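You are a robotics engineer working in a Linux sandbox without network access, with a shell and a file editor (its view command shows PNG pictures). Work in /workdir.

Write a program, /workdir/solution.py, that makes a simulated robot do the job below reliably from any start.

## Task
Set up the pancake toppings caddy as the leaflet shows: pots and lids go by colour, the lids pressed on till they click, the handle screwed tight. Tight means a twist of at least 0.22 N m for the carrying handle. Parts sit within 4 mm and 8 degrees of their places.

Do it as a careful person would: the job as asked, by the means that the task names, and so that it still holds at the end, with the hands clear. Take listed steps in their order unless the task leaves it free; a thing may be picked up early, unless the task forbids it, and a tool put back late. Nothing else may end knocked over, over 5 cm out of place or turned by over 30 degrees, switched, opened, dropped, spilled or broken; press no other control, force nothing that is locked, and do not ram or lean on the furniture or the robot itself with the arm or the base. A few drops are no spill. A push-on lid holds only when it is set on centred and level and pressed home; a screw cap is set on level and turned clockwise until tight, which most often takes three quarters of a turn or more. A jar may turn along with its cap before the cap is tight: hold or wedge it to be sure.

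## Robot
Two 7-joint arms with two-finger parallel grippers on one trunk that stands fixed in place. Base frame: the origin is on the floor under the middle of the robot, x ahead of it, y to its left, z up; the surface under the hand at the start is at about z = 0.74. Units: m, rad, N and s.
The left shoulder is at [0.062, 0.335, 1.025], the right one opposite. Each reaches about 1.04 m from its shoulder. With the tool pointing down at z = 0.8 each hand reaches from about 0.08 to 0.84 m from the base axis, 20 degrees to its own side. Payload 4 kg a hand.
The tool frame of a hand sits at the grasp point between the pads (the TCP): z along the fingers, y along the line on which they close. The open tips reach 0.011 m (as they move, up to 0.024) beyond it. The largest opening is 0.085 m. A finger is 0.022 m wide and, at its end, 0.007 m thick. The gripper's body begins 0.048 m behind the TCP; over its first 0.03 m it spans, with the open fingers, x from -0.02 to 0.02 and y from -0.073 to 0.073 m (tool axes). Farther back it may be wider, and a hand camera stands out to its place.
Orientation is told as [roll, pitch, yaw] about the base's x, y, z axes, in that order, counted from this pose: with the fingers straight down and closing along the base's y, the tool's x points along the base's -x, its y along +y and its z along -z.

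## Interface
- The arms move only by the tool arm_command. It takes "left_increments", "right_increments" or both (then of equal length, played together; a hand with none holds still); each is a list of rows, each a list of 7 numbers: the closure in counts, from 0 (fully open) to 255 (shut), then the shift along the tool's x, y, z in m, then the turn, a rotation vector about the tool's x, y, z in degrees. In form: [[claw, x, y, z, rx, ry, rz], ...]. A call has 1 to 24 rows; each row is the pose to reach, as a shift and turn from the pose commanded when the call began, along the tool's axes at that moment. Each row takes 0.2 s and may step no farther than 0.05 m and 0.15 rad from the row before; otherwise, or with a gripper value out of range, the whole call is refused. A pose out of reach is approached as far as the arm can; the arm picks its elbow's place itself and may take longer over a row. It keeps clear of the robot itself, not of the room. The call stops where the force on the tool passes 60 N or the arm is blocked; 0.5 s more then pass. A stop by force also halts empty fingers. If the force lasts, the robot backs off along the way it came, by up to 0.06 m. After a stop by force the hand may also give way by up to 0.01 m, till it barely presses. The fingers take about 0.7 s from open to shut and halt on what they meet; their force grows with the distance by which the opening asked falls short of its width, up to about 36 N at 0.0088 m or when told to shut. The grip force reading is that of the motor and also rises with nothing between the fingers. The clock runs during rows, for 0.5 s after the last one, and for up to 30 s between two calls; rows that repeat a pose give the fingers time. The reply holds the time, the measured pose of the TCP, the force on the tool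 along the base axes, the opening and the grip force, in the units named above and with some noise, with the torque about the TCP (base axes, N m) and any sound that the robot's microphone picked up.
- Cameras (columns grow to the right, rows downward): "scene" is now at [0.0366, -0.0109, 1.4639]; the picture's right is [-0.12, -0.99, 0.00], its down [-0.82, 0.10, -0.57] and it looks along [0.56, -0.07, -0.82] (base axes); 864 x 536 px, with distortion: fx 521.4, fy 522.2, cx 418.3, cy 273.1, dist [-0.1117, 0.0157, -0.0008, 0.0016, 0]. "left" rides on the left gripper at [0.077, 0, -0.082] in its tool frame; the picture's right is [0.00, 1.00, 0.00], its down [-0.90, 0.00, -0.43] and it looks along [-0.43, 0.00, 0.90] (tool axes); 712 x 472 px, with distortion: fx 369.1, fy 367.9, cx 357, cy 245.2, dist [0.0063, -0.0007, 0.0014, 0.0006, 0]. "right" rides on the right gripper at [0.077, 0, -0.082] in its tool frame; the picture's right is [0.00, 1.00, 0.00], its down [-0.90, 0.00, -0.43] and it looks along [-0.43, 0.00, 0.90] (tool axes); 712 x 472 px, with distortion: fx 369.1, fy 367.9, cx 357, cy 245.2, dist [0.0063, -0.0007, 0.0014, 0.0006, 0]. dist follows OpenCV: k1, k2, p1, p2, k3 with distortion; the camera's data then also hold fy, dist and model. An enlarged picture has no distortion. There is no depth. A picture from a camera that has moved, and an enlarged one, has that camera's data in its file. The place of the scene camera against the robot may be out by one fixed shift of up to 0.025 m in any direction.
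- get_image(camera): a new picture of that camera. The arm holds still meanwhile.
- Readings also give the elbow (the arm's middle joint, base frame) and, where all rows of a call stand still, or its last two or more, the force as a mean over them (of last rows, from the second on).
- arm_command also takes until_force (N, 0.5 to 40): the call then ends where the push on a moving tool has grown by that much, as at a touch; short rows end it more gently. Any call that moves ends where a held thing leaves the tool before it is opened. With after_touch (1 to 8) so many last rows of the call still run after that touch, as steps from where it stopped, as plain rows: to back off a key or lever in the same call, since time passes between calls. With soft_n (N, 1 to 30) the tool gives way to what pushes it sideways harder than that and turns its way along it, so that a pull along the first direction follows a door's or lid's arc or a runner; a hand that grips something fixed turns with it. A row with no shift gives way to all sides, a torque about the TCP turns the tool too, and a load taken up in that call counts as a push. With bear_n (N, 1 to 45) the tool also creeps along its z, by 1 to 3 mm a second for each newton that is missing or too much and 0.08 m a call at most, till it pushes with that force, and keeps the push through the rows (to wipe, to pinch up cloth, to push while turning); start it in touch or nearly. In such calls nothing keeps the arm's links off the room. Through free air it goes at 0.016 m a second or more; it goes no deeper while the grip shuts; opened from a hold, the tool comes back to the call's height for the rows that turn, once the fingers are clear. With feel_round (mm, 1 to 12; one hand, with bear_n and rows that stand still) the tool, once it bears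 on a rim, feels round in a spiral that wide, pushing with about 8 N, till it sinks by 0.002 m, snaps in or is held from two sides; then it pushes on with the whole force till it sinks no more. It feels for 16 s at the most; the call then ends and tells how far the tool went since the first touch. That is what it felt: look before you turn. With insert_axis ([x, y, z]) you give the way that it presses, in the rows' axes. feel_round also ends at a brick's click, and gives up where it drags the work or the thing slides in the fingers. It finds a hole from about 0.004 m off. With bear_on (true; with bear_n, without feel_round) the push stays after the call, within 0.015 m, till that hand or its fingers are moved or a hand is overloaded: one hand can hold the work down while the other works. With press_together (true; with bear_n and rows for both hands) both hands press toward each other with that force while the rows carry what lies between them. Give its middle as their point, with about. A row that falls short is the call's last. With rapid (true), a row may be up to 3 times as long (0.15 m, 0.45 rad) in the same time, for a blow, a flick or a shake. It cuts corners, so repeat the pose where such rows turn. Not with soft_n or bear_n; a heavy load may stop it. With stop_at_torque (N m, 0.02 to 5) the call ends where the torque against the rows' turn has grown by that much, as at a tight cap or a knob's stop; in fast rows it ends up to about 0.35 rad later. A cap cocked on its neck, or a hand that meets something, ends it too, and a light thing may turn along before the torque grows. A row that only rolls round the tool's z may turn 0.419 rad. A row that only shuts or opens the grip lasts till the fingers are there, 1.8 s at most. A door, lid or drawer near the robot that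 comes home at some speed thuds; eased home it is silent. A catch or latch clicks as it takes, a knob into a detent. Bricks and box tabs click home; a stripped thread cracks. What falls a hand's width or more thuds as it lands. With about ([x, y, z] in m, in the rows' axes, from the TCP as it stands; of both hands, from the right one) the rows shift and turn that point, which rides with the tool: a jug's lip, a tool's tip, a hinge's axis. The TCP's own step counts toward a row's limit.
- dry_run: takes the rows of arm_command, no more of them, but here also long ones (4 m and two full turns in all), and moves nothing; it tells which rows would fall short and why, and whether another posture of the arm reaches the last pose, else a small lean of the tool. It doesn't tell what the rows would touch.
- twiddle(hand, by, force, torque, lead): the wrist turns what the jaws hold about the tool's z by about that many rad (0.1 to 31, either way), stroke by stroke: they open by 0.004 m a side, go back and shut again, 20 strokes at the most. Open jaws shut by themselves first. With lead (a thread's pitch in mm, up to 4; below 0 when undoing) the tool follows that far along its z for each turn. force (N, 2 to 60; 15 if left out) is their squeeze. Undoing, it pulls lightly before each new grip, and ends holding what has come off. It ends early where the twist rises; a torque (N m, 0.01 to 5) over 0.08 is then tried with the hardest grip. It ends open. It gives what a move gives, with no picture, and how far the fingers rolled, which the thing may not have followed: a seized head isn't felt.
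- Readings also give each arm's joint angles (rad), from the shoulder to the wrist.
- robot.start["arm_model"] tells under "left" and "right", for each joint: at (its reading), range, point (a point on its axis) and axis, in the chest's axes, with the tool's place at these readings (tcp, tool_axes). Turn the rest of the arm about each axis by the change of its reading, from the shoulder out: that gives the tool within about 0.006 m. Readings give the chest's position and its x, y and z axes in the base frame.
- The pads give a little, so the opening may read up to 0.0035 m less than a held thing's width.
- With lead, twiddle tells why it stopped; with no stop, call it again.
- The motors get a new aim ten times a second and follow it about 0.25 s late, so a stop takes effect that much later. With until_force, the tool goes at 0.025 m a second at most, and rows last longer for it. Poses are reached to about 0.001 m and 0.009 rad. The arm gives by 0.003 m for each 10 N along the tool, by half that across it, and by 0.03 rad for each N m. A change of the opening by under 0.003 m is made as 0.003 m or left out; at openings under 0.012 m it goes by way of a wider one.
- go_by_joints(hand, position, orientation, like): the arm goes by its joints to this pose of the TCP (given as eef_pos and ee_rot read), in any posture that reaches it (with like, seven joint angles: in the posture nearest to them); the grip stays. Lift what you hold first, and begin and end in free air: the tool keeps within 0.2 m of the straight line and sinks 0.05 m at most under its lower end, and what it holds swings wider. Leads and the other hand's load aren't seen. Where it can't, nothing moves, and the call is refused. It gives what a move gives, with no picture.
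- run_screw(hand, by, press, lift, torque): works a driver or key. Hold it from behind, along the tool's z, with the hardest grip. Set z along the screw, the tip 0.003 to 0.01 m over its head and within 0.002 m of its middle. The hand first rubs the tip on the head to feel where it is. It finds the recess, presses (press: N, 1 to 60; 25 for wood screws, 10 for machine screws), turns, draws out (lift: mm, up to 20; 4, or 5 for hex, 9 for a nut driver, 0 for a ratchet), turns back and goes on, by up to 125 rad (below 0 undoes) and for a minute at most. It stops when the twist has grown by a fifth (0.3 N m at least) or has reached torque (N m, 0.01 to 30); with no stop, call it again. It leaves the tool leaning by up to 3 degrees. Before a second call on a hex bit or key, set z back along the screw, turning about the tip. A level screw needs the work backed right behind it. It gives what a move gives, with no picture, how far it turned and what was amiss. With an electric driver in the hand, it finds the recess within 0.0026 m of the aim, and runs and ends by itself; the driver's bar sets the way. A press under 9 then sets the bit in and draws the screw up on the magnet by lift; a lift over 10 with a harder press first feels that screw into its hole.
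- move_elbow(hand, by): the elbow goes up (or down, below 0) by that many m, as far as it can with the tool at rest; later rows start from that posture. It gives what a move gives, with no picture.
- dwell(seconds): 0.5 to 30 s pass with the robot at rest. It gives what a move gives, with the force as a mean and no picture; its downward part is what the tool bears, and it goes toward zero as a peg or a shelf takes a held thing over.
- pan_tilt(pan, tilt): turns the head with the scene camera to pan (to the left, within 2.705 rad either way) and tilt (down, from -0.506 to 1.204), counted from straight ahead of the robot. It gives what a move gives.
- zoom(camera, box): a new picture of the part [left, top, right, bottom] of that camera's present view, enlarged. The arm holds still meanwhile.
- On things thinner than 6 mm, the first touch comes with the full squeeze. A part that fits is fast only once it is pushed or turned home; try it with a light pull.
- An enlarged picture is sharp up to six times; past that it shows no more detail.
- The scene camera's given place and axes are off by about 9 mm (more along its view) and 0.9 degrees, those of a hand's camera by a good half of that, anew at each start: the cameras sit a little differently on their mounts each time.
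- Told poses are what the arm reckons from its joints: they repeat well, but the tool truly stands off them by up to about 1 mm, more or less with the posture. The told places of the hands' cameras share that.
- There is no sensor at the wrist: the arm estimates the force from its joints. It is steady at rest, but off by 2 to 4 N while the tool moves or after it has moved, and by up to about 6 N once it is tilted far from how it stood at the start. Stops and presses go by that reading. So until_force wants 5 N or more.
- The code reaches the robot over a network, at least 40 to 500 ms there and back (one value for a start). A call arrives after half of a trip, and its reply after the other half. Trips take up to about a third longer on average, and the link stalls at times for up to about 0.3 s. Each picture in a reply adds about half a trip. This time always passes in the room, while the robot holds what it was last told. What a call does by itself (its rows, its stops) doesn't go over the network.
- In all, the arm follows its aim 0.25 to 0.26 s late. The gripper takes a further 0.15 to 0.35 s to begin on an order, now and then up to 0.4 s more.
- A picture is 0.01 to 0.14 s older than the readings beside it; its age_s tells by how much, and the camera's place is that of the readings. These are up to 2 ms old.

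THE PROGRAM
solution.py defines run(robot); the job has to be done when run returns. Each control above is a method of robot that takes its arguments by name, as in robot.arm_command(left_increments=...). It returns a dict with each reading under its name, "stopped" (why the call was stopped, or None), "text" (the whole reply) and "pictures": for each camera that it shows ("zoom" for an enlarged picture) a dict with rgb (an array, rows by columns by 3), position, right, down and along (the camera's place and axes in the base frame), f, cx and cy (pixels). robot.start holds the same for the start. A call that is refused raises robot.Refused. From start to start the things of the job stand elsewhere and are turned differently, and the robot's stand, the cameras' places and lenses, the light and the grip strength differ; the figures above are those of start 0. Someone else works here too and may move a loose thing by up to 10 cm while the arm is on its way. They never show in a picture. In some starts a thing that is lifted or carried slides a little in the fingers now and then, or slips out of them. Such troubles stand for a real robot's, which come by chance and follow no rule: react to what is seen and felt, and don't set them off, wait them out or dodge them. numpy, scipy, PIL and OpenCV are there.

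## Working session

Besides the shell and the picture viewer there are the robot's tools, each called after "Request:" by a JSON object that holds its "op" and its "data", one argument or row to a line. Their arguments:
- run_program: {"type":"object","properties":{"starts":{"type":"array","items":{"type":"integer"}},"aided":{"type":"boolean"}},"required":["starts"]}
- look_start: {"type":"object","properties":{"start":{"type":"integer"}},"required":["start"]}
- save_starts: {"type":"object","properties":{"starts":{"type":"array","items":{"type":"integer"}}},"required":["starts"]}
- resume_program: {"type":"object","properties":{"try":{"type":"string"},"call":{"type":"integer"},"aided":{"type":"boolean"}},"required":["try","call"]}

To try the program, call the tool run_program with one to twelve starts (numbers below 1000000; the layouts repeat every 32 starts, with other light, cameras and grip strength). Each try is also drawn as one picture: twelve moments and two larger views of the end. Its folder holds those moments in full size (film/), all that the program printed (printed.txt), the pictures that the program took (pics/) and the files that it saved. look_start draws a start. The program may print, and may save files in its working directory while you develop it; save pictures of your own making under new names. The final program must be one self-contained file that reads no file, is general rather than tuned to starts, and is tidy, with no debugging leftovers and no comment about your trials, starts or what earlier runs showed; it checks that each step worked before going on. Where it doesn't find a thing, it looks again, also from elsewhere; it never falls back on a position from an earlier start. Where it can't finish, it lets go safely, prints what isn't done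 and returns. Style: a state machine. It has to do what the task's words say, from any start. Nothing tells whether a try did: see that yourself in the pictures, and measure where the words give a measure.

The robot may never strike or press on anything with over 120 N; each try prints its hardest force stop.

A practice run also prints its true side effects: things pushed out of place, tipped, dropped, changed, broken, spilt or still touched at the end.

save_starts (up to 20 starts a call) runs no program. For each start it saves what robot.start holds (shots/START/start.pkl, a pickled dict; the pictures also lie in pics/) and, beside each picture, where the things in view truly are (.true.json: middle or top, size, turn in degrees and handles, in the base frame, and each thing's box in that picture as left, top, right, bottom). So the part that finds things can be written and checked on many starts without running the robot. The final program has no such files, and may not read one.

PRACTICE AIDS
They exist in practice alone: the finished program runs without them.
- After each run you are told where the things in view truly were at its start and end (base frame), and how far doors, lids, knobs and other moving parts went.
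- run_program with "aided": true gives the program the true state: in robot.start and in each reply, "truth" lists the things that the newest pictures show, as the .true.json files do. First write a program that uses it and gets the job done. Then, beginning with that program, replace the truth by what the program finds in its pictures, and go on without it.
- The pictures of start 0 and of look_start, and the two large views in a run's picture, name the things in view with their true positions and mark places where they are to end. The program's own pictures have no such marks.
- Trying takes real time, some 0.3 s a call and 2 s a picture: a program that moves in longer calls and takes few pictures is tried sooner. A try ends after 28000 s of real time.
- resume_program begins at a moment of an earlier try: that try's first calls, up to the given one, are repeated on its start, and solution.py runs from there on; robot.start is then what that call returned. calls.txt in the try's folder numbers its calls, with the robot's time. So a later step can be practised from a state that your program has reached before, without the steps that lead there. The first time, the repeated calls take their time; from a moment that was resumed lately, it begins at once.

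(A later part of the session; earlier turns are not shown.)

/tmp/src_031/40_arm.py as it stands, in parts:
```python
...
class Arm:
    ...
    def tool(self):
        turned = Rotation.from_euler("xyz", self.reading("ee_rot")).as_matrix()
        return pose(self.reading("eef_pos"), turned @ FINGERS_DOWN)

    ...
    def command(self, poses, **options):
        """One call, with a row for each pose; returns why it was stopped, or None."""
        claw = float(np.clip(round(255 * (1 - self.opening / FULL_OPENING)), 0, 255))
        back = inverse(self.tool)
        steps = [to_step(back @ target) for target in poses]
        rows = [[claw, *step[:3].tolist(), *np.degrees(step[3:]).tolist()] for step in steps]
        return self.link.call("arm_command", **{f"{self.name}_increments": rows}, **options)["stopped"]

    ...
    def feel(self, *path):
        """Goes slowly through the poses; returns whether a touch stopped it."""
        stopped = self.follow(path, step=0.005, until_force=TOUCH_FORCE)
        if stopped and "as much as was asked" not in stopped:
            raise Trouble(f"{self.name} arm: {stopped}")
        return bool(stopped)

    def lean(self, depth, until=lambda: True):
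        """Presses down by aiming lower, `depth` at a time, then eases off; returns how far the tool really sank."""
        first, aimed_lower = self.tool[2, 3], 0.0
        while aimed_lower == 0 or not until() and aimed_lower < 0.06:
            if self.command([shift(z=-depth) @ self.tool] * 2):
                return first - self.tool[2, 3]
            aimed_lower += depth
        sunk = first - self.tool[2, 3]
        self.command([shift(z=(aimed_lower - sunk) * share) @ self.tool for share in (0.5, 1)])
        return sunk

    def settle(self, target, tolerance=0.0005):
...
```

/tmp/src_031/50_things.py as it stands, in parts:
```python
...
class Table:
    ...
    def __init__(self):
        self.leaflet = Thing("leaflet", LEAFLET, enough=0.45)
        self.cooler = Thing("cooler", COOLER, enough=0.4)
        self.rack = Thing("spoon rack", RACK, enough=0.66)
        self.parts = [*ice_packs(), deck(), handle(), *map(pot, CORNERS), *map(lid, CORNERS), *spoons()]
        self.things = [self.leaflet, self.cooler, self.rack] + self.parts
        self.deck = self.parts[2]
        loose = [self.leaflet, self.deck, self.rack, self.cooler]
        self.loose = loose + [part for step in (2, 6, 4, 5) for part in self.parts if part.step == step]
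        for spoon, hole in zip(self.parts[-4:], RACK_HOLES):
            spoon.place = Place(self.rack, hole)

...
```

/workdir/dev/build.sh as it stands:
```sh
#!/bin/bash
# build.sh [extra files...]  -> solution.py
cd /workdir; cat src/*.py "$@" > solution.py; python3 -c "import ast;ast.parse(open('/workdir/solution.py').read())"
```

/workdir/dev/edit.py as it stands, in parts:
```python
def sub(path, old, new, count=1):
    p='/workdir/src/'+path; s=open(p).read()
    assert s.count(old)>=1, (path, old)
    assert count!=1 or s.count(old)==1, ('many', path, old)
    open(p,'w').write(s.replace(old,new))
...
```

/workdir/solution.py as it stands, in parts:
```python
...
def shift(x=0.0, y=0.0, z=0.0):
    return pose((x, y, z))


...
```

```bash
cd /workdir; cat src/30_vision.py
```

```text
# --------------------------------------------------------------------------------------
# Vision: outlines of the models are matched to colour edges in the pictures.
# --------------------------------------------------------------------------------------

# Colours as multiples of the table's colour, and the least saturation at which they count.
COLOURS = {
    "red": ((0.95, 0.27, 0.23), 0.35), "green": ((0.32, 0.66, 0.29), 0.30),
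    "yellow": ((1.20, 0.93, 0.16), 0.66), "blue": ((0.25, 0.48, 0.97), 0.35),
    "ice": ((0.44, 0.97, 1.27), 0.35), "wood": ((1.05, 0.77, 0.48), 0.28),
}
HUE_TOLERANCE = {"red": 0.40, "green": 0.40, "yellow": 0.25, "blue": 0.25, "ice": 0.22, "wood": 0.22}

# Where a colour is probed, as distances outward from its outline, and with what weight.
PROBES = {"marble": {-0.045: 0.4, -0.025: 0.3, -0.005: 0.3, 0.010: -0.5, 0.020: -0.5}}

MOUNT_FREEDOM = np.array([0.01, 0.01, 0.01, 0.015, 0.015, 0.015])
WORK_AREA = np.array([(0.26, -0.66), (0.98, 0.62)])

Trace = namedtuple("Trace", "points normals pixels found merits")


def ramp(value, low, high):
    return np.clip((value - low) / (high - low), 0, 1)


def tint(rgb, colour):
    """Each pixel's saturation toward the colour, and how well its hue agrees (0 to 1)."""
    wanted = np.float32(COLOURS[colour][0]) - np.mean(COLOURS[colour][0], dtype=np.float32)
    brightness = rgb.mean(-1)
    chroma = rgb - brightness[..., None]
    along = chroma @ wanted / length(wanted)
    hue_error = np.arccos(np.clip(along / (np.linalg.norm(chroma, axis=-1) + 1e-6), -1, 1))
    return along / (brightness + 0.02), ramp(hue_error / HUE_TOLERANCE[colour], 1.3, 0.7)


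def blueness(rgb):
    return (rgb[..., 2] - rgb[..., 0]) / (rgb[..., 2] + rgb[..., 0] + 0.05)


def likeness(rgb, colour):
    """How much each pixel looks like the colour, from 0 to 1."""
    if colour == "black":
        return ramp(rgb.max(-1), 0.52, 0.22)
    if colour == "cream":
        return ramp(rgb.min(-1) / cv2.blur(rgb.mean(-1), (61, 61)), 1.1, 1.3)
    if colour == "marble":
        grey = np.ptp(cv2.blur(rgb, (3, 3)), axis=-1) < 0.14 * rgb.mean(-1)
        blue = cv2.GaussianBlur(blueness(rgb) * grey, (0, 0), 1.5)
        return np.where(grey, ramp(cv2.dilate(blue, np.ones((5, 5))), -0.01, 0.05), 0.3)
    saturation, hue = tint(rgb, colour)
    return hue * ramp(saturation / COLOURS[colour][1], 0.8, 1.2)


def told_frame(picture):
    axes = np.c_[picture["right"], picture["down"], picture["along"]]
    return pose(picture["position"], Rotation.from_matrix(axes).as_matrix())


class Camera:
    """What is learnt about one camera: how it sits on its carrier, and its colour cast."""

    def __init__(self, first_picture, carrier):
        self.mount = self.told_mount = inverse(carrier) @ told_frame(first_picture)
        pixels = first_picture["rgb"].reshape(-1, 3).astype(np.float32)
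        self.white = np.median(pixels[pixels.sum(1) > np.median(pixels.sum(1))], axis=0)

    def develop(self, raw):
        """The picture without the cast. Where the warm light has burnt out the red, green and blue tell it."""
        red, green, blue = np.moveaxis(raw.astype(np.float32) / self.white, -1, 0)
        return np.dstack([np.maximum(red, (raw[..., 0] > 245) * (1.35 * green - 0.35 * blue)), green, blue])


class View:
    """One picture, with the pose of the camera's carrier and the solids that stand in the way of the view."""

    def __init__(self, picture, camera, carrier, screens):
        self.camera, self.carrier, self.screens = camera, carrier, screens
        self.focal = np.array([picture["f"], picture.get("fy", picture["f"])])
        self.centre = np.array([picture["cx"], picture["cy"]])
        self.distortion = np.array(picture.get("dist", np.zeros(5)), float)
        self.rgb = camera.develop(picture["rgb"])
        self.size = np.array(self.rgb.shape[1::-1])

    @property
    def frame(self):
        return self.carrier @ self.camera.mount

    def behind(self, solids):
        """The same picture with more solids in the way."""
        view = copy.copy(self)
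        view.screens = self.screens + solids
        return view

    def of_carrier(self):
        """The same picture in the carrier's own frame."""
        view = copy.copy(self)
        view.carrier, view.screens = np.eye(4), []
        return view

    def scale(self, where):
        """Pixels to the metre at a pose."""
        return self.focal[0] / max(apart(self.frame, where), 0.03)

    def project(self, points):
        local = moved(inverse(self.frame), points)
        depth = np.maximum(local[..., 2], 0.005)
        x, y = local[..., 0] / depth, local[..., 1] / depth
        k1, k2, p1, p2, k3 = self.distortion
        r2 = np.minimum(x * x + y * y, 2.0)
        radial = 1 + r2 * (k1 + r2 * (k2 + r2 * k3))
        near = x * x + y * y < 2.0
        return np.stack([x * radial + near * (2 * p1 * x * y + p2 * (r2 + 2 * x * x)),
                         y * radial + near * (p1 * (r2 + 2 * y * y) + 2 * p2 * x * y)],
                        -1) * self.focal + self.centre

    def rays(self, pixels):
        matrix = np.array([[self.focal[0], 0, self.centre[0]], [0, self.focal[1], self.centre[1]], [0, 0, 1]])
        flat = cv2.undistortPoints(np.array(pixels, float).reshape(-1, 1, 2), matrix, self.distortion)[:, 0]
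        rays = np.c_[flat, np.ones(len(flat))] @ self.frame[:3, :3].T
        return rays / np.linalg.norm(rays, axis=1, keepdims=True)

    def on_plane(self, pixels, z):
        """Where the rays through the pixels meet the level plane at height z."""
        eye, rays = place_of(self.frame), self.rays(pixels)
        return eye + rays * ((z - eye[2]) / np.minimum(rays[:, 2:], -1e-3))

    def sample(self, pixels):
        pixels = np.clip(pixels, -9, 2000).astype(np.float32)
        return cv2.remap(self.rgb, pixels[..., 0], pixels[..., 1], cv2.INTER_LINEAR)

    def shows(self, pixels, margin=2):
        return np.all((pixels > margin) & (pixels < self.size - 1 - margin), axis=-1)

    def sees(self, points, screens):
        eye = place_of(self.frame)
        return ~np.any([np.zeros(len(points), bool)] + [screen.hides(eye, points) for screen in screens], axis=0)

    def faces(self, ring):
        """Whether the ring's points run anticlockwise as seen from here, and not nearly edge on."""
        normal, to_eye = np.cross(ring[1] - ring[0], ring[2] - ring[0]), place_of(self.frame) - ring[0]
        return normal @ to_eye > 0.3 * length(normal) * length(to_eye)

    def hull(self, points):
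        """The convex outline of a body: its corners in the picture and their indices."""
        pixels = self.project(points)
        order = cv2.convexHull(pixels.astype(np.float32), returnPoints=False)[:, 0]
        return pixels[order], order


def outward_normals(corners):
    sides = np.roll(corners, -1, 0) - corners
    lengths = np.linalg.norm(sides, axis=1) + 1e-9
    return np.c_[sides[:, 1], -sides[:, 0]] / lengths[:, None], lengths


def covered(corners, pixels, margin):
    normals, _ = outward_normals(corners)
    return (pixels @ normals.T - np.sum(corners * normals, 1)).max(1) < margin


def visible_edges(view, outlines, where, screens):
    """Evenly spaced points on each outline: (colour, model points, pixels, outward normals)."""
    hulls = [view.hull(moved(where, outline.points)) for outline in outlines]
    edges = []
    for index, (outline, (corners, order)) in enumerate(zip(outlines, hulls)):
        if outline.colour is None or len(order) < 3:
            continue
        if outline.colour == "rim" and not view.faces(moved(where, outline.points)):
            continue
        normals, lengths = outward_normals(corners)
        ends = np.cumsum(lengths)
        along = (np.arange(count := int(np.clip(ends[-1] / 4, 24, 200))) + 0.5) * ends[-1] / count
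        side = np.searchsorted(ends, along)
        share = (1 - (ends[side] - along) / lengths[side])[:, None]
        points = outline.points[order[side]] * (1 - share) + outline.points[np.roll(order, -1)[side]] * share
        pixels = view.project(moved(where, points))
        keep = view.shows(pixels, 4)
        for other, (other_corners, _) in enumerate(hulls):
            if other != index and outlines[other].hides and outline.colour not in (*LINES, "rim"):
                keep &= ~covered(other_corners, pixels, 1.0)
            if outline.colour == "line" and outlines[other].colour == "opening":
                keep &= covered(other_corners, pixels, -2.0)
        if keep.any():
            edges.append((outline.colour, points[keep], pixels[keep], normals[side][keep]))
    if not edges:
        return []
    in_sight = view.sees(moved(where, np.vstack([edge[1] for edge in edges])), screens)
    shares = np.split(in_sight, np.cumsum([len(edge[1]) for edge in edges]))
    return [(colour, *(column[keep] for column in columns))
            for (colour, *columns), keep in zip(edges, shares) if keep.any()]


def edge_merit(rgb, colour):
    """Along profiles sampled every half pixel: edge strength, and how much it looks like the body's edge."""
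    inside, outside = np.s_[:, 2:-10], np.s_[:, 10:-2]
    change = rgb[:, 2:] - rgb[:, :-2]
    if colour == "marble":
        summed = np.cumsum(blueness(rgb), axis=1)
        merit = ramp((2 * summed[:, 6:-6] - summed[:, :-12] - summed[:, 12:]) / 6, 0, 0.02)
    elif colour in ANY_EDGE:
        merit = ramp(np.linalg.norm(change, axis=-1)[:, 5:-5], 0.01, 0.08)
    elif colour == "black":
        brightness = rgb.mean(-1)
        merit = ramp(brightness[inside], 0.60, 0.40) * ramp(brightness[outside] / (brightness[inside] + 0.02), 1.2, 2.0)
    else:
        change -= change.mean(-1, keepdims=True)
        saturation, hue = tint(rgb, colour)
        merit = hue[inside] * ramp((saturation[inside] - saturation[outside]) / COLOURS[colour][1], 0.1, 0.6)
    return np.linalg.norm(change, axis=-1), merit


def trace(view, outlines, where, reach):
    """Searches across the model's outlines, `reach` metres each way, for the real edges."""
    span = int(np.clip(reach * view.scale(where), 2, 40)) + 3
    offsets = np.arange(-2 * span, 2 * span + 1) / 2
    parts = [(np.zeros((0, 3)), np.zeros((0, 2)), np.zeros((0, 2)), np.zeros(0, bool), np.zeros((0, 4 * span - 11)))]
    for colour, points, pixels, normals in visible_edges(view, outlines, where, view.screens):
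        across = pixels[:, None] + offsets[:, None] * normals[:, None]
        tangents = normals[:, None, ::-1] * (1, -1)
        sideways = range(-7, 8) if colour in ("marble", *LINES) else range(-1, 2)
        strength, merit = edge_merit(np.mean([view.sample(across + k * tangents) for k in sideways], axis=0), colour)
        before, here, after = strength[:, 4:-6], strength[:, 5:-5], strength[:, 6:-4]
        merit = merit * ((here >= before) & (here > after)) * here / (here + 0.04) * view.shows(across[:, 6:-6], 4)
        best = np.arange(len(points)), np.argmax(merit * (1 - 0.5 * (offsets[6:-6] / span) ** 2), axis=1)
        bend = np.minimum(before[best] - 2 * here[best] + after[best], -1e-6)
        offset = offsets[6:-6][best[1]] + 0.25 * (before[best] - after[best]) / bend
        parts.append((points, normals, pixels + offset[:, None] * normals, merit[best] > 0.12, merit))
    return Trace(*(np.concatenate(column) for column in zip(*parts)))


def misses(view, edges, where):
    """By how many pixels the traced edges lie outside the model's outline."""
    return np.sum((edges.pixels - view.project(moved(where, edges.points))) * edges.normals, 1)


class Fit:
    """A model's pose under adjustment; `freedom` is how far it may be out along and about the pivot's axes."""

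    def __init__(self, model, where, freedom, pivot=None, tumbled=False):
        self.frame = self.guess = level(moved(where, model.middle), bearing(where[:, 1])) if pivot is None else pivot
        self.offset = inverse(self.frame) @ where
        self.outlines = [outline._replace(points=moved(self.offset, outline.points))
                         for outline in (model.tumbled if tumbled else model.outlines)]
        self.freedom = np.maximum(freedom, 1e-6)
        self.traces = []

    @property
    def where(self):
        return self.frame @ self.offset

    @property
    def in_sight(self):
        return sum(len(edges.found) for _, edges in self.traces)

    def hits(self):
        """For each view, the outline's normals and which of its points lie on real edges."""
        for view, edges in self.traces:
            tolerance = max(1.2, 0.0009 * view.scale(self.frame))
            yield edges.normals, edges.found & (abs(misses(view, edges, self.frame)) < tolerance)

    @property
    def matched(self):
        return sum(hit.sum() for _, hit in self.hits())

    @property
    def share(self):
        """The share of the outline that lies on real edges."""
        return self.matched / max(self.in_sight, 12)

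    @property
    def support(self):
        """That share; less if the edges that run one way are missing."""
        overall, ways = self.share, disc(1, 0)[:24:2, :2]
        weakest = 0
        for normals, hit in self.hits():
            weights = (normals @ ways.T) ** 8
            weakest += len(hit) * ((hit @ weights + 4 * overall) / (weights.sum(0) + 4)).min()
        return min(overall, 2 * weakest / max(self.in_sight, 12))

    @property
    def merit(self):
        """For choosing between fits: the points that lie closely on edges, less half of all in sight."""
        return sum(np.sum(edges.found / (1 + (misses(view, edges, self.frame) / 1.5) ** 2) - 0.5)
                   for view, edges in self.traces)

    def vote(self, views, reach):
        """Tries all shifts and turns on the table within reach, and takes the one that meets the most edges."""
        steps = np.linspace(-reach, reach, 25)
        swing = min(reach / np.linalg.norm(self.outlines[0].points, axis=1).max(), self.freedom[5], 0.3)
        trials = np.array(list(itertools.product(steps, steps, np.linspace(-swing, swing, 1 + 10 * (swing > 0.01)))))
        votes = -0.01 * np.linalg.norm(trials, axis=1)
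        for view in views:
            edges = trace(view, self.outlines, self.frame, 1.5 * reach)
            if edges.found.any():
                rates = [(misses(view, edges, self.frame) - misses(view, edges, self.frame @ nudge)) * 2000
                         for nudge in (shift(x=0.001), shift(y=0.001), turn("z", 0.001))]
                blur = max(1.5, (steps[1] - steps[0]) * view.scale(self.frame))
                merits = cv2.GaussianBlur(np.pad(edges.merits, ((0, 0), (8, 8))), (31, 1), blur)
                columns = np.clip(trials @ rates + merits.shape[1] / 2, 0, merits.shape[1] - 1).astype(int)
                votes += merits[np.arange(len(merits)), columns].sum(1)
        x, y, yaw = trials[votes.argmax()]
        self.frame = self.frame @ level((x, y, 0), yaw)
        return self

    def retrace(self, views, reach):
        self.traces = [(view, trace(view, self.outlines, self.frame, reach)) for view in views]

    def refine(self, views, reach):
        """Moves the model onto the edges, searching less far in each round."""
        for reach in narrowing(reach):
            self.retrace(views, reach)
            adjust([self], reach)
        return self


def narrowing(reach):
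    return np.geomspace(reach, 0.001, 1 + int(np.log2(reach / 0.0007)))


def adjust(fits, reach, camera=None):
    """Robust least squares over the fits' traced edges, for their poses and optionally a camera's mount."""
    spread = np.concatenate([fit.freedom for fit in fits] + [MOUNT_FREEDOM])
    widths = np.geomspace(reach, 0.0004, 8) if camera else reach * np.array([1.0, 0.5, 0.3, 0.3])
    for width in widths:
        strayed = [to_step(inverse(fit.guess) @ fit.frame) for fit in fits]
        strayed.append(to_step(inverse(camera.told_mount) @ camera.mount) if camera else np.zeros(6))
        matrix, pull = np.diag(spread ** -2.0), -np.concatenate(strayed) / spread ** 2
        for i, fit in enumerate(fits):
            for view, edges in fit.traces:
                to_camera = inverse(view.frame) @ fit.frame
                local = moved(to_camera, edges.points)
                slope = edges.normals * view.focal / local[:, 2:]
                slope = np.c_[slope, -np.sum(slope * local[:, :2], 1) / local[:, 2]]
                own = slope @ to_camera[:3, :3]
                jacobian = np.zeros((len(local), len(spread)))
                jacobian[:, 6 * i:6 * i + 6] = np.c_[own, np.cross(edges.points, own)]
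                if view.camera is camera:
                    jacobian[:, -6:] = -np.c_[slope, np.cross(local, slope)]
                error = misses(view, edges, fit.frame)
                weight = 0.3 * edges.found / (1 + (error / max(width * view.scale(fit.frame), 0.8)) ** 2) ** 2
                matrix += jacobian.T @ (jacobian * weight[:, None])
                pull += jacobian.T @ (error * weight)
        steps = np.linalg.solve(matrix, pull).reshape(-1, 6)
        for fit, step in zip(fits, steps):
            fit.frame = fit.frame @ from_step(step)
        if camera:
            camera.mount = camera.mount @ from_step(steps[-1])


class Search:
    """Slides outlines over the table near a point, scoring in one view for their colour inside and none outside."""

    CELL, LAYER, RIM = 0.003, 0.006, 80

    def __init__(self, view, around, radius):
        half = int(radius / self.CELL) + self.RIM
        self.view = view
        self.grid = np.moveaxis(np.mgrid[-half:half + 1, -half:half + 1], 0, -1) * self.CELL + around[:2]
        self.places = self.grid[self.RIM:-self.RIM, self.RIM:-self.RIM]
        self.open = np.ones(view.rgb.shape[:2], np.float32)
        for screen in view.screens:
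            cv2.fillConvexPoly(self.open, view.hull(screen.points)[0].astype(np.int32), 0)
        self.colour_map = functools.cache(lambda colour: likeness(view.rgb, colour).astype(np.float32) * self.open)
        self.layer = functools.cache(self.layer)

    def layer(self, colour, index):
        """The colour as it shows on a level plane."""
        plane = np.dstack([self.grid, np.full(self.grid.shape[:2], index * self.LAYER)])
        pixels = self.view.project(plane).astype(np.float32)
        return cv2.blur(cv2.remap(self.colour_map(colour), pixels[..., 0], pixels[..., 1], cv2.INTER_LINEAR), (3, 3))

    def scores(self, outlines, stance, lifts=1):
        """The stance's score at each of the places, on the table and lifted layer by layer."""
        view, size = self.view, len(self.places)
        middle = view.on_plane([view.size / 2], TABLE)[0] * (1, 1, 0)
        where = pose(middle) @ stance
        edges = visible_edges(view, outlines, where, [])
        scores = np.zeros((lifts, size, size), np.float32)
        for colour, points, pixels, normals in edges:
            some = slice(None, None, len(points) // 24 + 1)
            layers = np.round(moved(where, points[some])[:, 2] / self.LAYER).astype(int)
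            for offset, sign in PROBES.get(colour, {-0.003: 1, 0.007: -1}).items():
                probed = pixels[some] + normals[some] * offset * view.scale(where)
                probes = view.on_plane(probed, layers[:, None] * self.LAYER)
                cells = np.clip(np.round((probes - middle)[:, :2] / self.CELL).astype(int) + self.RIM, 0, 2 * self.RIM)
                for lift, score in enumerate(scores):
                    total = sum(self.layer(colour, layer + lift)[i:i + size, j:j + size]
                                for (i, j), layer in zip(cells, layers))
                    score += total * (sign / len(layers) / len(edges))
        return scores * np.all((self.places > WORK_AREA[0]) & (self.places < WORK_AREA[1]), axis=-1)

    def best_places(self, outlines, stances, count):
        """The best (score, pose) pairs on the table, each at another place."""
        scores = np.array([self.scores(outlines, stance)[0] for stance in stances])
        best, results = scores.max(0), []
        for _ in range(count):
            i, j = np.unravel_index(best.argmax(), best.shape)
            results.append((best[i, j], shift(*self.places[i, j]) @ stances[scores[:, i, j].argmax()]))
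            cv2.circle(best, (int(j), int(i)), 9, -1.0, -1)
        return results


def sharp_edges(view):
    """A mask of the picture's thin edges, and the direction of each pixel's gradient (0 to pi)."""
    smooth = cv2.GaussianBlur(np.log(view.rgb + 0.12), (0, 0), 1.2)
    slopes = np.stack([cv2.Sobel(smooth, -1, 1, 0), cv2.Sobel(smooth, -1, 0, 1)])
    strongest = np.sum(slopes ** 2, axis=0).argmax(-1)[None, ..., None]
    across, down = np.take_along_axis(slopes, strongest, -1)[..., 0]
    mask = cv2.Canny((across * 1000).astype(np.int16), (down * 1000).astype(np.int16), 90, 180, L2gradient=True)
    return mask > 0, np.arctan2(down, across) % np.pi


class Portrait:
    """The edges that a held part shows to the hand's camera, as points on the part in the tool's frame."""

    SECTORS = 12

    def __init__(self, view, solids):
        mask, directions = sharp_edges(view)
        eye, rays = place_of(view.frame), view.rays(np.argwhere(mask)[:, ::-1])
        depths = np.min([solid.entry(eye, rays, 0.0008) for solid in solids], axis=0)
        keep = depths + 0.004 < np.min([screen.entry(eye, rays, 0.0015) for screen in view.screens], axis=0)
        keep = np.flatnonzero(keep)[::keep.sum() // 500 + 1]
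        self.points = eye + rays[keep] * depths[keep, None]
        self.sectors = (directions[mask][keep] / np.pi * self.SECTORS).astype(int) % self.SECTORS

    def follow(self, view, spins):
        """Looks for the same edges in a new view; returns how they have moved between the pads, or None."""
        mask, directions = sharp_edges(view)
        others = (np.cos(2 * directions - (2 * k + 1) * np.pi / self.SECTORS) < 0.75 for k in range(self.SECTORS))
        distances = np.stack([cv2.distanceTransform(np.uint8(~mask | other), cv2.DIST_L2, 5) for other in others])

        def scores(motion, trials, blur):
            points = moved(motion, self.points)
            pixels = view.project(points)
            rates = [(view.project(moved(from_step(nudge), points)) - pixels) * 1e4 for nudge in np.eye(6) * 1e-4]
            shifted = np.float32(pixels + 0.5) + np.tensordot(np.float32(trials), np.float32(rates), 1)
            x, y = np.moveaxis(np.clip(shifted, 0, view.size - 1).astype(np.int16), -1, 0)
            return (np.exp(-0.5 * (distances / blur) ** 2)[self.sectors, y, x].mean(1)
                    - 4 * abs(trials[:, :3] + place_of(motion)).sum(1))

        def grid(step, counts):
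            swing = step / np.sqrt(np.mean(np.sum(self.points ** 2, 1)))
            counts = np.minimum(counts, [9, 9, 9, 9, 0.3 / swing, 0.2 / swing * spins]).astype(int)
            return np.array(list(itertools.product(*[range(-n, n + 1) for n in counts]))) * np.repeat([step, swing], 3)

        def polished(motion):
            for step in (0.0006, 0.0003):
                trials = grid(step, [3, 0, 3, 0, 3, 3])
                merits = scores(motion, trials, 1.0)
                motion = from_step(trials[merits.argmax()]) @ motion
            return merits.max(), motion

        coarse = grid(0.0015, [6, 0, 7, 0, 7, 6]) + (0, 0, 0.004, 0, 0, 0)
        starts = coarse[np.argsort(-scores(np.eye(4), coarse, 2.5))[:6]]
        score, motion = max((polished(from_step(start)) for start in starts), key=lambda item: item[0])
        if score < 1.3 * scores(np.eye(4), np.zeros((1, 6)), 1.0)[0]:
            return None
        self.points = moved(motion, self.points)
        return motion
```

```bash
cd /workdir; cat src/60_planning.py; cat dev/debug.py
```

```text
# --------------------------------------------------------------------------------------
# Planning: which hand takes a part how, where it sets it down, and by which way it goes.
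# --------------------------------------------------------------------------------------

ROOM = 0.012
REGRIP_COST = 4.0
CARRY_COST = 2.0
TRAVEL_STEP = 0.025
HEADROOM = 0.018
CARRYING_HEIGHT, TRAVELLING_HEIGHT = 0.028, 0.065
FLAT = (ICE_PACK, DECK, SPOON)

# The grip is taken on the part turned by `way`, one of its alike turns; the move is `final` if it ends in a seat.
Plan = namedtuple("Plan", "cost arm grip way goal final")


def room_for(arm, grip, tool, solids):
    """How clear the open hand stays on its way down to the tool pose."""
    skin = hand_model(round((grip.width + grip.slack) * 1000)).skin
    room = ROOM
    for height in (0, 0.015, 0.035, 0.06, 0.09):
        if room > 0.001:
            room = clearance(moved(arm.in_reach(shift(z=height) @ tool), skin), solids, room)
    return room


def easiest_hold(arm, grip, part, place, solids):
    """The alike turn of the part at the place for which the grip, and a rise from it, come easiest: (cost, turn)."""
    rise = shift(z=part.entry if place.holder else 0.025)
    ways = turns(15) if part.model is SPOON and not place.holder else part.model.alike
    tools = [place.where @ way @ grip.tool for way in ways]
    strains = [max(arm.strain(tool), arm.strain(rise @ tool)) for tool in tools]
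    best = (np.inf, np.eye(4))
    for index in np.argsort(strains):
        if strains[index] >= best[0]:
            break
        room = room_for(arm, grip, tools[index], solids)
        eye, middle = moved(rise @ tools[index], HAND_CAMERA), moved(rise @ place.where, [part.model.middle])
        blind = any(solid.hides(eye, middle, 0.012)[0] for solid in solids if solid.high[2] > middle[0, 2] + 0.02)
        cost = strains[index] + 3 * (1 - room / ROOM) ** 2 + blind
        if room > 0.001 and cost < best[0]:
            best = (cost, ways[index])
    return best


def resting_places(table, part):
    """Where the part may be set down to take it with another grip or the other hand."""
    places = [Place(None, level(spot, yaw) @ rest) for spot in table.free_spots(part) for rest in part.rests
              for yaw in ([0] if part.model.round and not tilt_of(rest) else np.radians([0, 120, 240]))]
    if part.model is SPOON:
        places += [hole._replace(seat=hole.seat @ way) for hole in table.holes(part) for way in turns(30)]
    return places


def plan_transfer(table, arms, part, held=None, set_down=False):
    """The first move on the cheapest way into a seat, or None.

    `held` is the (arm, grip) that has the part now; with `set_down` it is to be set down and taken anew first.
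    """
    options = [(arm, grip) for arm in arms for grip in part.grips] + ([held] if held else [])
    solids = table.solids(part)

    def holds(place):
        return place, [easiest_hold(arm, grip, part, place, solids) for arm, grip in options]

    def cheapest(origin, targets):
        plans = [Plan(pick + put + grip.cost + CARRY_COST * apart(origin[0].where, place.where) + to_go,
                      arm, grip, way, place._replace(seat=place.seat @ turned), not to_go)
                 for (place, target), to_go in targets
                 for (arm, grip), (pick, way), (put, turned) in zip(options, origin[1], target)
                 if (grip.final or to_go and not origin[0].holder) and pick + put + to_go < np.inf]
        return min(plans, key=lambda plan: plan.cost, default=Plan(np.inf, *[None] * 5))

    if held:
        start = Place(None, held[0].tool), [(0 if option is held else np.inf, np.eye(4)) for option in options]
    else:
        start = holds(part.place)
    finals = [(holds(seat), 0) for seat in table.vacant(part, table.cooler, part.seats)]
    regrips = []
    if set_down or cheapest(start, finals).cost > REGRIP_COST + 2:
        rests = [holds(place) for place in resting_places(table, part)]
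        for _ in range(2):
            regrips = [(rest, REGRIP_COST + cheapest(rest, finals + regrips).cost) for rest in rests]
    plan = cheapest(start, regrips if set_down else finals + regrips)
    return plan if plan.cost < np.inf else None


def plan_push(table, arms, part):
    """How shut fingers can slide the part to a nearer or roomier place: (arm, tool pose, shift), or None.

    They press on top of a flat part, and stand behind any other.
    """
    solids, own = table.solids(part), part.model.at(part.where)
    skin, hand = moved(part.where, part.model.skin), hand_model(0).skin
    flat = part.model in FLAT
    height = Relief(own).under(np.array([part.middle]), 3)[0] if flat else skin[:, 2].min() + 0.0025

    def room(push):
        return nearness(skin + push, solids, 0.07)

    def awkwardness(push):
        x, y, _ = part.middle + push
        far = min(length((x, y) - arm.shoulder[:2]) for arm in arms) - 0.6
        return 2 * max(far, 0.4 - x, abs(y) - 0.4, 0) - room(push) + 0.05 * length(push)

    def at_part(push, yaw, pitch, ahead):
        points = moved(tool := tool_pose((0, 0, 0), bearing(push) + yaw, pitch), hand)
        tips = points[points[:, 2] < points[:, 2].min() + 0.001].mean(0)
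        tool = shift(*np.r_[part.middle[:2], height] - tips + ahead * push / length(push)) @ tool
        while not flat and nearness(moved(tool, hand), own, 0.005) < 0.005:
            tool = shift(*-0.003 * push / length(push)) @ tool
        return tool

    stay, shares = np.zeros(3), np.linspace(0, 1, 7)
    for push in sorted((way[:3, 0] * span for way in turns(15) for span in (0.04, 0.08, 0.12)), key=awkwardness):
        tightest = min(room(push * share) for share in shares)
        if awkwardness(push) < awkwardness(stay) and tightest > min(room(stay), 0.006) - 0.001:
            tools = [at_part(push, *np.radians(angles), ahead) for ahead in (0, 0.005)[:1 + flat]
                     for angles in itertools.product(range(0, 360, 90), range(-30, 31, 15))]
            for arm, tool in sorted(itertools.product(arms, tools), key=lambda option: option[0].strain(option[1])):
                way = [shift(z=0.04) @ tool] + [shift(*push * share) @ tool for share in shares]
                if all(arm.strain(at) < np.inf and nearness(moved(at, hand), solids, 0.003) > 0.002 for at in way):
                    return arm, tool, push
    return None


class Relief:
    """The height of what stands on the table, on a grid."""

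    CELL = 0.003
    CORNER = np.array([0.0, -0.9])

    def __init__(self, solids):
        heights = np.full((400, 600), TABLE, np.float32)
        for solid in solids:
            footprint = np.zeros(heights.shape, np.uint8)
            cv2.fillConvexPoly(footprint, cv2.convexHull(np.int32(self.cells(solid.points)[:, ::-1].copy())), 1)
            cells = np.argwhere(footprint)
            roofs = solid.planes[solid.planes[:, 2] > 0.3]
            tops = -((cells * self.CELL + self.CORNER) @ roofs[:, :2].T + roofs[:, 3]) / roofs[:, 2]
            np.maximum.at(heights, tuple(cells.T), tops.min(1, initial=solid.high[2]))
        brushes = {mm: cv2.getStructuringElement(cv2.MORPH_ELLIPSE, (2 * mm // 3 + 1,) * 2) for mm in (3, 15, 36)}
        self.grown = {mm: cv2.dilate(heights, brush) for mm, brush in brushes.items()}

    def cells(self, points):
        return np.round((points[:, :2] - self.CORNER) / self.CELL).astype(int)

    def under(self, points, margin_mm):
        """The greatest height within the margin of each point."""
        return self.grown[margin_mm][tuple(np.clip(self.cells(points), 0, (399, 599)).T)]


def curves(start, goal):
    """Lines over the table from place to place: the straight one, then bows to either side."""
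    chord = goal[:2] - start[:2]
    aside = np.array([-chord[1], chord[0]]) / (length(chord) + 1e-9)
    share = np.linspace(0, 1, 40)[:, None]
    for along, bow in [(0.5, 0)] + list(itertools.product((0.2, 0.6, 1.0, 1.3), (0.1, -0.1, 0.22, -0.22, 0.36, -0.36))):
        line = start[:2] + 2 * share * (1 - share) * (along * chord + bow * aside) + share ** 2 * chord
        low, high = np.min([start[:2], goal[:2], (0.31, -0.58)], 0), np.max([start[:2], goal[:2], (0.85, 0.50)], 0)
        if np.all((line > low - 0.001) & (line < high + 0.001)):
            yield line


def sweeps(start, goal, line, rolling):
    """Poses along the line, for both ways round: the tool turns about the vertical, or is `rolling` about its axis."""
    (first_yaw, first_lean), (last_yaw, last_lean) = yaw_and_lean(start), yaw_and_lean(goal)
    run = np.r_[0, np.cumsum(np.linalg.norm(np.diff(line, axis=0), axis=1) + 1e-9)]
    short = wrapped(last_yaw - first_yaw)

    def pose_at(share, swing):
        x, y = (np.interp(share * run[-1], run, column) for column in line.T)
        lean = (moved(turn("z", -rolling * swing * share), first_lean) * (1 - share)
                + moved(turn("z", rolling * swing * (1 - share)), last_lean) * share)
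        return (level((x, y, start[2, 3] * (1 - share) + goal[2, 3] * share), first_yaw + swing * share)
                @ from_step(np.r_[0, 0, 0, lean]) @ pose(rotation=FINGERS_DOWN))

    for swing in (short, short - np.copysign(2 * np.pi, short)):
        count = 2 + int(max(run[-1] / TRAVEL_STEP, (abs(swing) + length(last_lean - first_lean)) / 0.13))
        yield [pose_at(share, swing) for share in np.linspace(0, 1, count)]


def over_the_top(arm, way, body, relief, floor):
    """The way, raised wherever the body (tool frame) would come too near to things or to the table."""
    steps = np.arange(len(way))
    slack = 0.03 * np.maximum(abs(steps - steps[:, None]) - 1, 0)
    for _ in range(2):
        way, needed = [arm.in_reach(tool) for tool in way], []
        for step, tool in enumerate(way):
            points = moved(tool, body)
            ground = relief.under(points, 15 if 1 < step < len(way) - 2 else 3)
            needed.append(tool[2, 3] + max((np.maximum(ground + HEADROOM, TABLE + floor) - points[:, 2]).max(), 0))
        way = [shift(z=height - tool[2, 3]) @ tool for tool, height in zip(way, (needed - slack).max(1))]
    return way


def route(arm, goal, hand, load, solids):
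    """A clear way to the goal. A load (points in the tool frame) goes low and over bare table as far as it can."""
    start, relief, body = arm.tool, Relief(solids), np.vstack([hand, load])

    def clear_ways(rolling):
        for line in curves(place_of(start), place_of(goal)):
            for way in sweeps(start, goal, line, rolling):
                if len(load):
                    way[1:-1] = [shift(z=TABLE - moved(tool, body)[:, 2].min()) @ tool for tool in way[1:-1]]
                way = over_the_top(arm, way, body, relief, CARRYING_HEIGHT if len(load) else TRAVELLING_HEIGHT)
                if arm.can_follow(way):
                    yield way + [goal]

    def risk(way):
        return sum(0.3 + 25 * (points[:, 2].min() - TABLE) + 1.5 * (relief.under(points, 36).max() > TABLE + 0.002)
                   + 3 * ramp(points[:, 0].mean(), 0.38, 0.30) for points in (moved(tool, load) for tool in way))

    for ways in map(clear_ways, (False, True)):
        if way := min(ways, key=risk, default=None) if len(load) else next(ways, None):
            return way
    raise Trouble(f"no clear way for the {arm.name} hand")


def viewpoints(arm, point, distance, slant, used, solids, margin):
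    """Tool poses with a clear view of the point: first the easy ones near that slant, least like the `used` ones."""
    def novelty(tool, other):
        baseline = length(moved(tool, HAND_CAMERA) - moved(other, HAND_CAMERA)) / distance
        return min(baseline, 0.7) * 4 + min(length(to_step(inverse(other) @ tool)[3:]), 1.6)

    def cost(tool):
        swing = abs(arm.posture(tool).twist - arm.reading("joint angles")[6])
        return (arm.strain(tool) - 3 * lean_of(tool) + 3 * abs(np.arcsin(tool[2, 0]) + slant) + 0.1 * swing
                - min((novelty(tool, other) for other in used), default=0))

    tools = [aimed(point, yaw, pitch, distance) for yaw in np.radians(np.arange(0, 360, 20))
             for pitch in (0.35, 0.15, -0.05, -0.25, -0.5, -0.75)]
    screens = [solid for solid in solids if solid.distance(np.array([point]), 0.01) > 0.005]
    for tool in sorted((tool for tool in tools if arm.strain(tool) < np.inf), key=cost):
        if (clearance(moved(tool, arm.hand.skin), solids, margin) >= margin
                and not any(screen.hides(moved(tool, HAND_CAMERA), np.array([point]))[0] for screen in screens)):
            yield tool


# ---- development hooks ----
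import pickle, time, traceback
np.set_printoptions(precision=4, suppress=True, linewidth=200)
_LOG = open("log.txt", "w", buffering=1); _REC = open("replies.pkl", "wb"); _G = {"n": 0, "truth": {}, "job": None}
_NAMES = {"cooler": "marble cooler", "deck": "caddy deck", "ice pack": "ice pack", "spoon": "topping spoon", "handle": "carrying handle", "red pot": "cranberry pot",
          "green pot": "chives pot", "yellow pot": "apple sauce pot", "blue pot": "sour cream pot", **{c + " lid": c + " pot lid" for c in CORNERS}}
def log(*a): print("%d|%.0f" % (_G["n"], _G["job"].link.readings["clock"] if _G["job"] else 0), *a, file=_LOG)
def mm(x): return "(" + " ".join("%.1f" % (v * 1000) for v in x) + ")"
def delta(a, b): return mm(place_of(b) - place_of(a)) + "%.1fd" % np.degrees(length(to_step(inverse(a) @ b)[3:]))
def terr(thing, where):
    ts = _G["truth"].get(_NAMES.get(thing.name))
    if not ts: return ""
    c = moved(where, thing.model.middle); t = min(ts, key=lambda t: length(np.array(t["centre"]) - c))
    if tilt_of(where) > 0.1 or t.get("tilt", 0) > 5: return "C" + mm(c - t["centre"]) + " tilt %.0f/%s z%.0f" % (np.degrees(tilt_of(where)), t.get("tilt"), (t["centre"][2] - TABLE) * 1000)
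    t = min(ts, key=lambda t: length(np.array(t["centre"][:2]) - where[:2, 3]))
    return "T" + mm(np.r_[where[:2, 3] - t["centre"][:2], where[2, 3] - t["foot_top_z"][0]]) + ("" if thing.model.round else "%.1fd" % (np.degrees(wrapped(2 * (bearing(where[:2, 0]) - np.radians(t["yaw"])))) / 2))
def _strip(r): return {**r, "pictures": {k: {a: b for a, b in p.items() if a != "rgb"} for k, p in (r.get("pictures") or {}).items()}}
_call = Link.call
def _logged_call(self, control, **k):
    _G["n"] += 1
    try: r = _call(self, control, **k)
    except Trouble:
        pickle.dump((control, k, None), _REC); raise
    pickle.dump((control, k, _strip(r)), _REC); _REC.flush()
    if r.get("pictures") and r.get("truth"):
        _G["truth"] = {}
        for t in r["truth"]: _G["truth"].setdefault(t["name"], []).append(t)
    heard = r["text"].partition("heard:")[2].strip()[:60]
    st = r.get("stopped")
    if control == "twiddle": log("   twiddle", r.get("fingers rolled"), r.get("strokes"), st, r[k["hand"] + "_eef_pos"], r[k["hand"] + "_wrist_torque"])
    elif st or heard or "feel_round" in k: log("   ", control, "STOP" if st else "", "touch" if st and "as much as was asked" in st else st or "", heard, r["text"].partition("first touch:")[2][:32].replace("\n", " ") + r["text"][:0] if "feel_round" in k else "")
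    return r
Link.call = _logged_call
def _wrap(cls, name, after):
    f = getattr(cls, name)
    def g(self, *a, **k):
        r = f(self, *a, **k); after(self, r, *a, **k); return r
    setattr(cls, name, g)
_fit = Table.fit
def _logged_fit(self, thing, views, where, spread, *a):
    f = _fit(self, thing, views, where, spread, *a)
    import sys
    who = sys._getframe(1).f_code.co_name
    if who in ("confirm", "release", "measure_holder", "stays") or who == "is_gone" and f.support < 0.6 * thing.enough and f.in_sight > 20:
        log("  fit", who[:4], thing.name, "%.2f/%d" % (f.support, f.in_sight), delta(where, f.where), terr(thing, f.where))
    return f
Table.fit = _logged_fit
def _cands(self, r, thing, views, around=None, radius=None):
    import sys
    if sys._getframe(2).f_code.co_name != "calibrate_hand": log("  cand", thing.name, radius, *["%.2f/%d@%s%s" % (f.support, f.in_sight, mm(f.where[:2, 3]), terr(thing, f.where) if i == 0 else "") for i, f in enumerate(r[:3])])
_wrap(Table, "candidates", _cands)
def _exam(self, r, part, views, around, radius, wary=False):
    log("  exam", part.name, radius, mm(around[:2]), r, *([mm(part.middle), terr(part, part.where)] if r else [[(t["centre"], t.get("tilt")) for t in _G["truth"].get(_NAMES.get(part.name), [])][:4]]))
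_wrap(Table, "examine", _exam)
_wrap(Table, "measure_spin", lambda self, r, spoon, views, most: log("  spin", r, "%.1f" % np.degrees(bearing(spoon.where[:, 0])), "true", [t["yaw"] for t in _G["truth"].get("topping spoon", []) if length(np.array(t["centre"]) - spoon.middle) < 0.02]))
def _mount(camera): return "[" + " ".join("%.2f" % (v * 1000) for v in to_step(camera.mount)) + "]"
_ch = calibrate_hand
def calibrate_hand(arm, views, table):
    r = _ch(arm, views, table); log("  calib True", _mount(arm.camera), *[t.name + terr(t, t.where) for t in r]); return r
_chd = calibrate_head
def calibrate_head(view, table, seen):
    _chd(view, table, seen); log("  calib True", _mount(view.camera))
def _state(name):
    f = getattr(Job, name)
    def g(self):
        _G["job"] = self; t0 = time.process_time(); p = self.plan
        extra = ""
        if name == "approach":
            t = self.grip_pose(); extra = "%s cost %.1f w%.0f yaw %.0f lean %.0f final %s from %s to %s" % (p.arm.name, p.cost, p.grip.width * 1000, np.degrees(wrapped(yaw_and_lean(t)[0])), np.degrees(lean_of(t)), p.final, mm(self.part.middle), mm(place_of(p.goal.where)))
        if name in ("carry",): extra = "held " + delta(inverse(p.grip.tool), self.held) + " gap %.1f" % (p.arm.gap * 1000)
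        if name in ("release", "screw", "press") and self.held is not None: extra = "at " + delta(p.goal.where, p.arm.tool @ self.held) + " F%s" % p.arm.reading("ft_force")
        if name in ("choose", "recover"):
            T = self.table
            pickle.dump(dict(cams=[(c.mount, c.told_mount, c.white) for c in (self.arms[0].camera, self.arms[1].camera, self.head.camera)],
                things=[(t.place and (T.things.index(t.holder) if t.holder else None, t.place.seat), getattr(t, "done", None), self.troubles[t]) for t in T.things],
                openings=[a.opening for a in self.arms], part=self.part and T.things.index(self.part), state=name, model=self.link.robot.start.get("arm_model"), shoulders=[a.shoulder for a in self.arms]), open("state_%d_%s.pkl" % (_G["n"], name), "wb"))
        log(name.upper(), self.part.name if self.part else "", extra)
        try: return f(self)
        except Trouble as e:
            log("TROUBLE", e); raise
        finally:
            if time.process_time() - t0 > 8: log("  cpu %.0f" % (time.process_time() - t0))
    setattr(Job, name, g)
for _s in State:
    if _s.value: _state(_s.value)
_mh = Job.measure_hold
def _logged_mh(self):
    h = self.held; _mh(self)
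    if h is not self.held: log("  SLID", delta(h, self.held))
    log("  hold", terr(self.part, self.plan.arm.tool @ self.held))
Job.measure_hold = _logged_mh
_wrap(Arm, "lean", lambda self, r, *a, **k: log("  lean sank %.1f" % (r * 1000), "h %.1f" % (_G["job"].height() * 1000) if _G["job"].held is not None else ""))
_run = run
def run(robot):
    pickle.dump(_strip(robot.start), _REC)
    try: _run(robot)
    except Exception:
        log("CRASH", traceback.format_exc()); raise
    log("END")
```

```bash
cd /workdir; python3 - <<'EOF'
exec(open('dev/edit.py').read())
sub('50_things.py', 'RACK, enough=0.66)', 'RACK)')
sub('40_arm.py', '''        sunk = first - self.tool[2, 3]
        self.command([shift(z=(aimed_lower - sunk) * share) @ self.tool for share in (0.5, 1)])
        return sunk
''', '''        pressed, sunk = self.tool, first - self.tool[2, 3]
        self.command([shift(z=(aimed_lower - sunk) * share) @ pressed for share in (0.5, 1)])
        if self.tool[2, 3] > pressed[2, 3] + 0.003:
            self.feel(pressed)
        return sunk
''')
EOF
diff -r src /tmp/src_031; awk 'length>120' src/*.py; dev/build.sh; tail -3 solution.py; wc -l solution.py; grep -n "open(\|pickle\|truth\|debug" solution.py
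```

```text
diff -r src/40_arm.py /tmp/src_031/40_arm.py
185,188c185,186
<         pressed, sunk = self.tool, first - self.tool[2, 3]
<         self.command([shift(z=(aimed_lower - sunk) * share) @ pressed for share in (0.5, 1)])
<         if self.tool[2, 3] > pressed[2, 3] + 0.003:
<             self.feel(pressed)
---
>         sunk = first - self.tool[2, 3]
>         self.command([shift(z=(aimed_lower - sunk) * share) @ self.tool for share in (0.5, 1)])
diff -r src/50_things.py /tmp/src_031/50_things.py
185c185
<         self.rack = Thing("spoon rack", RACK)
---
>         self.rack = Thing("spoon rack", RACK, enough=0.66)

def run(robot):
    Job(robot).run()
2170 solution.py
```

```bash
cd /workdir; cp solution.py /tmp/plain_031.py; dev/build.sh dev/debug.py
```

```text
(no output)
```

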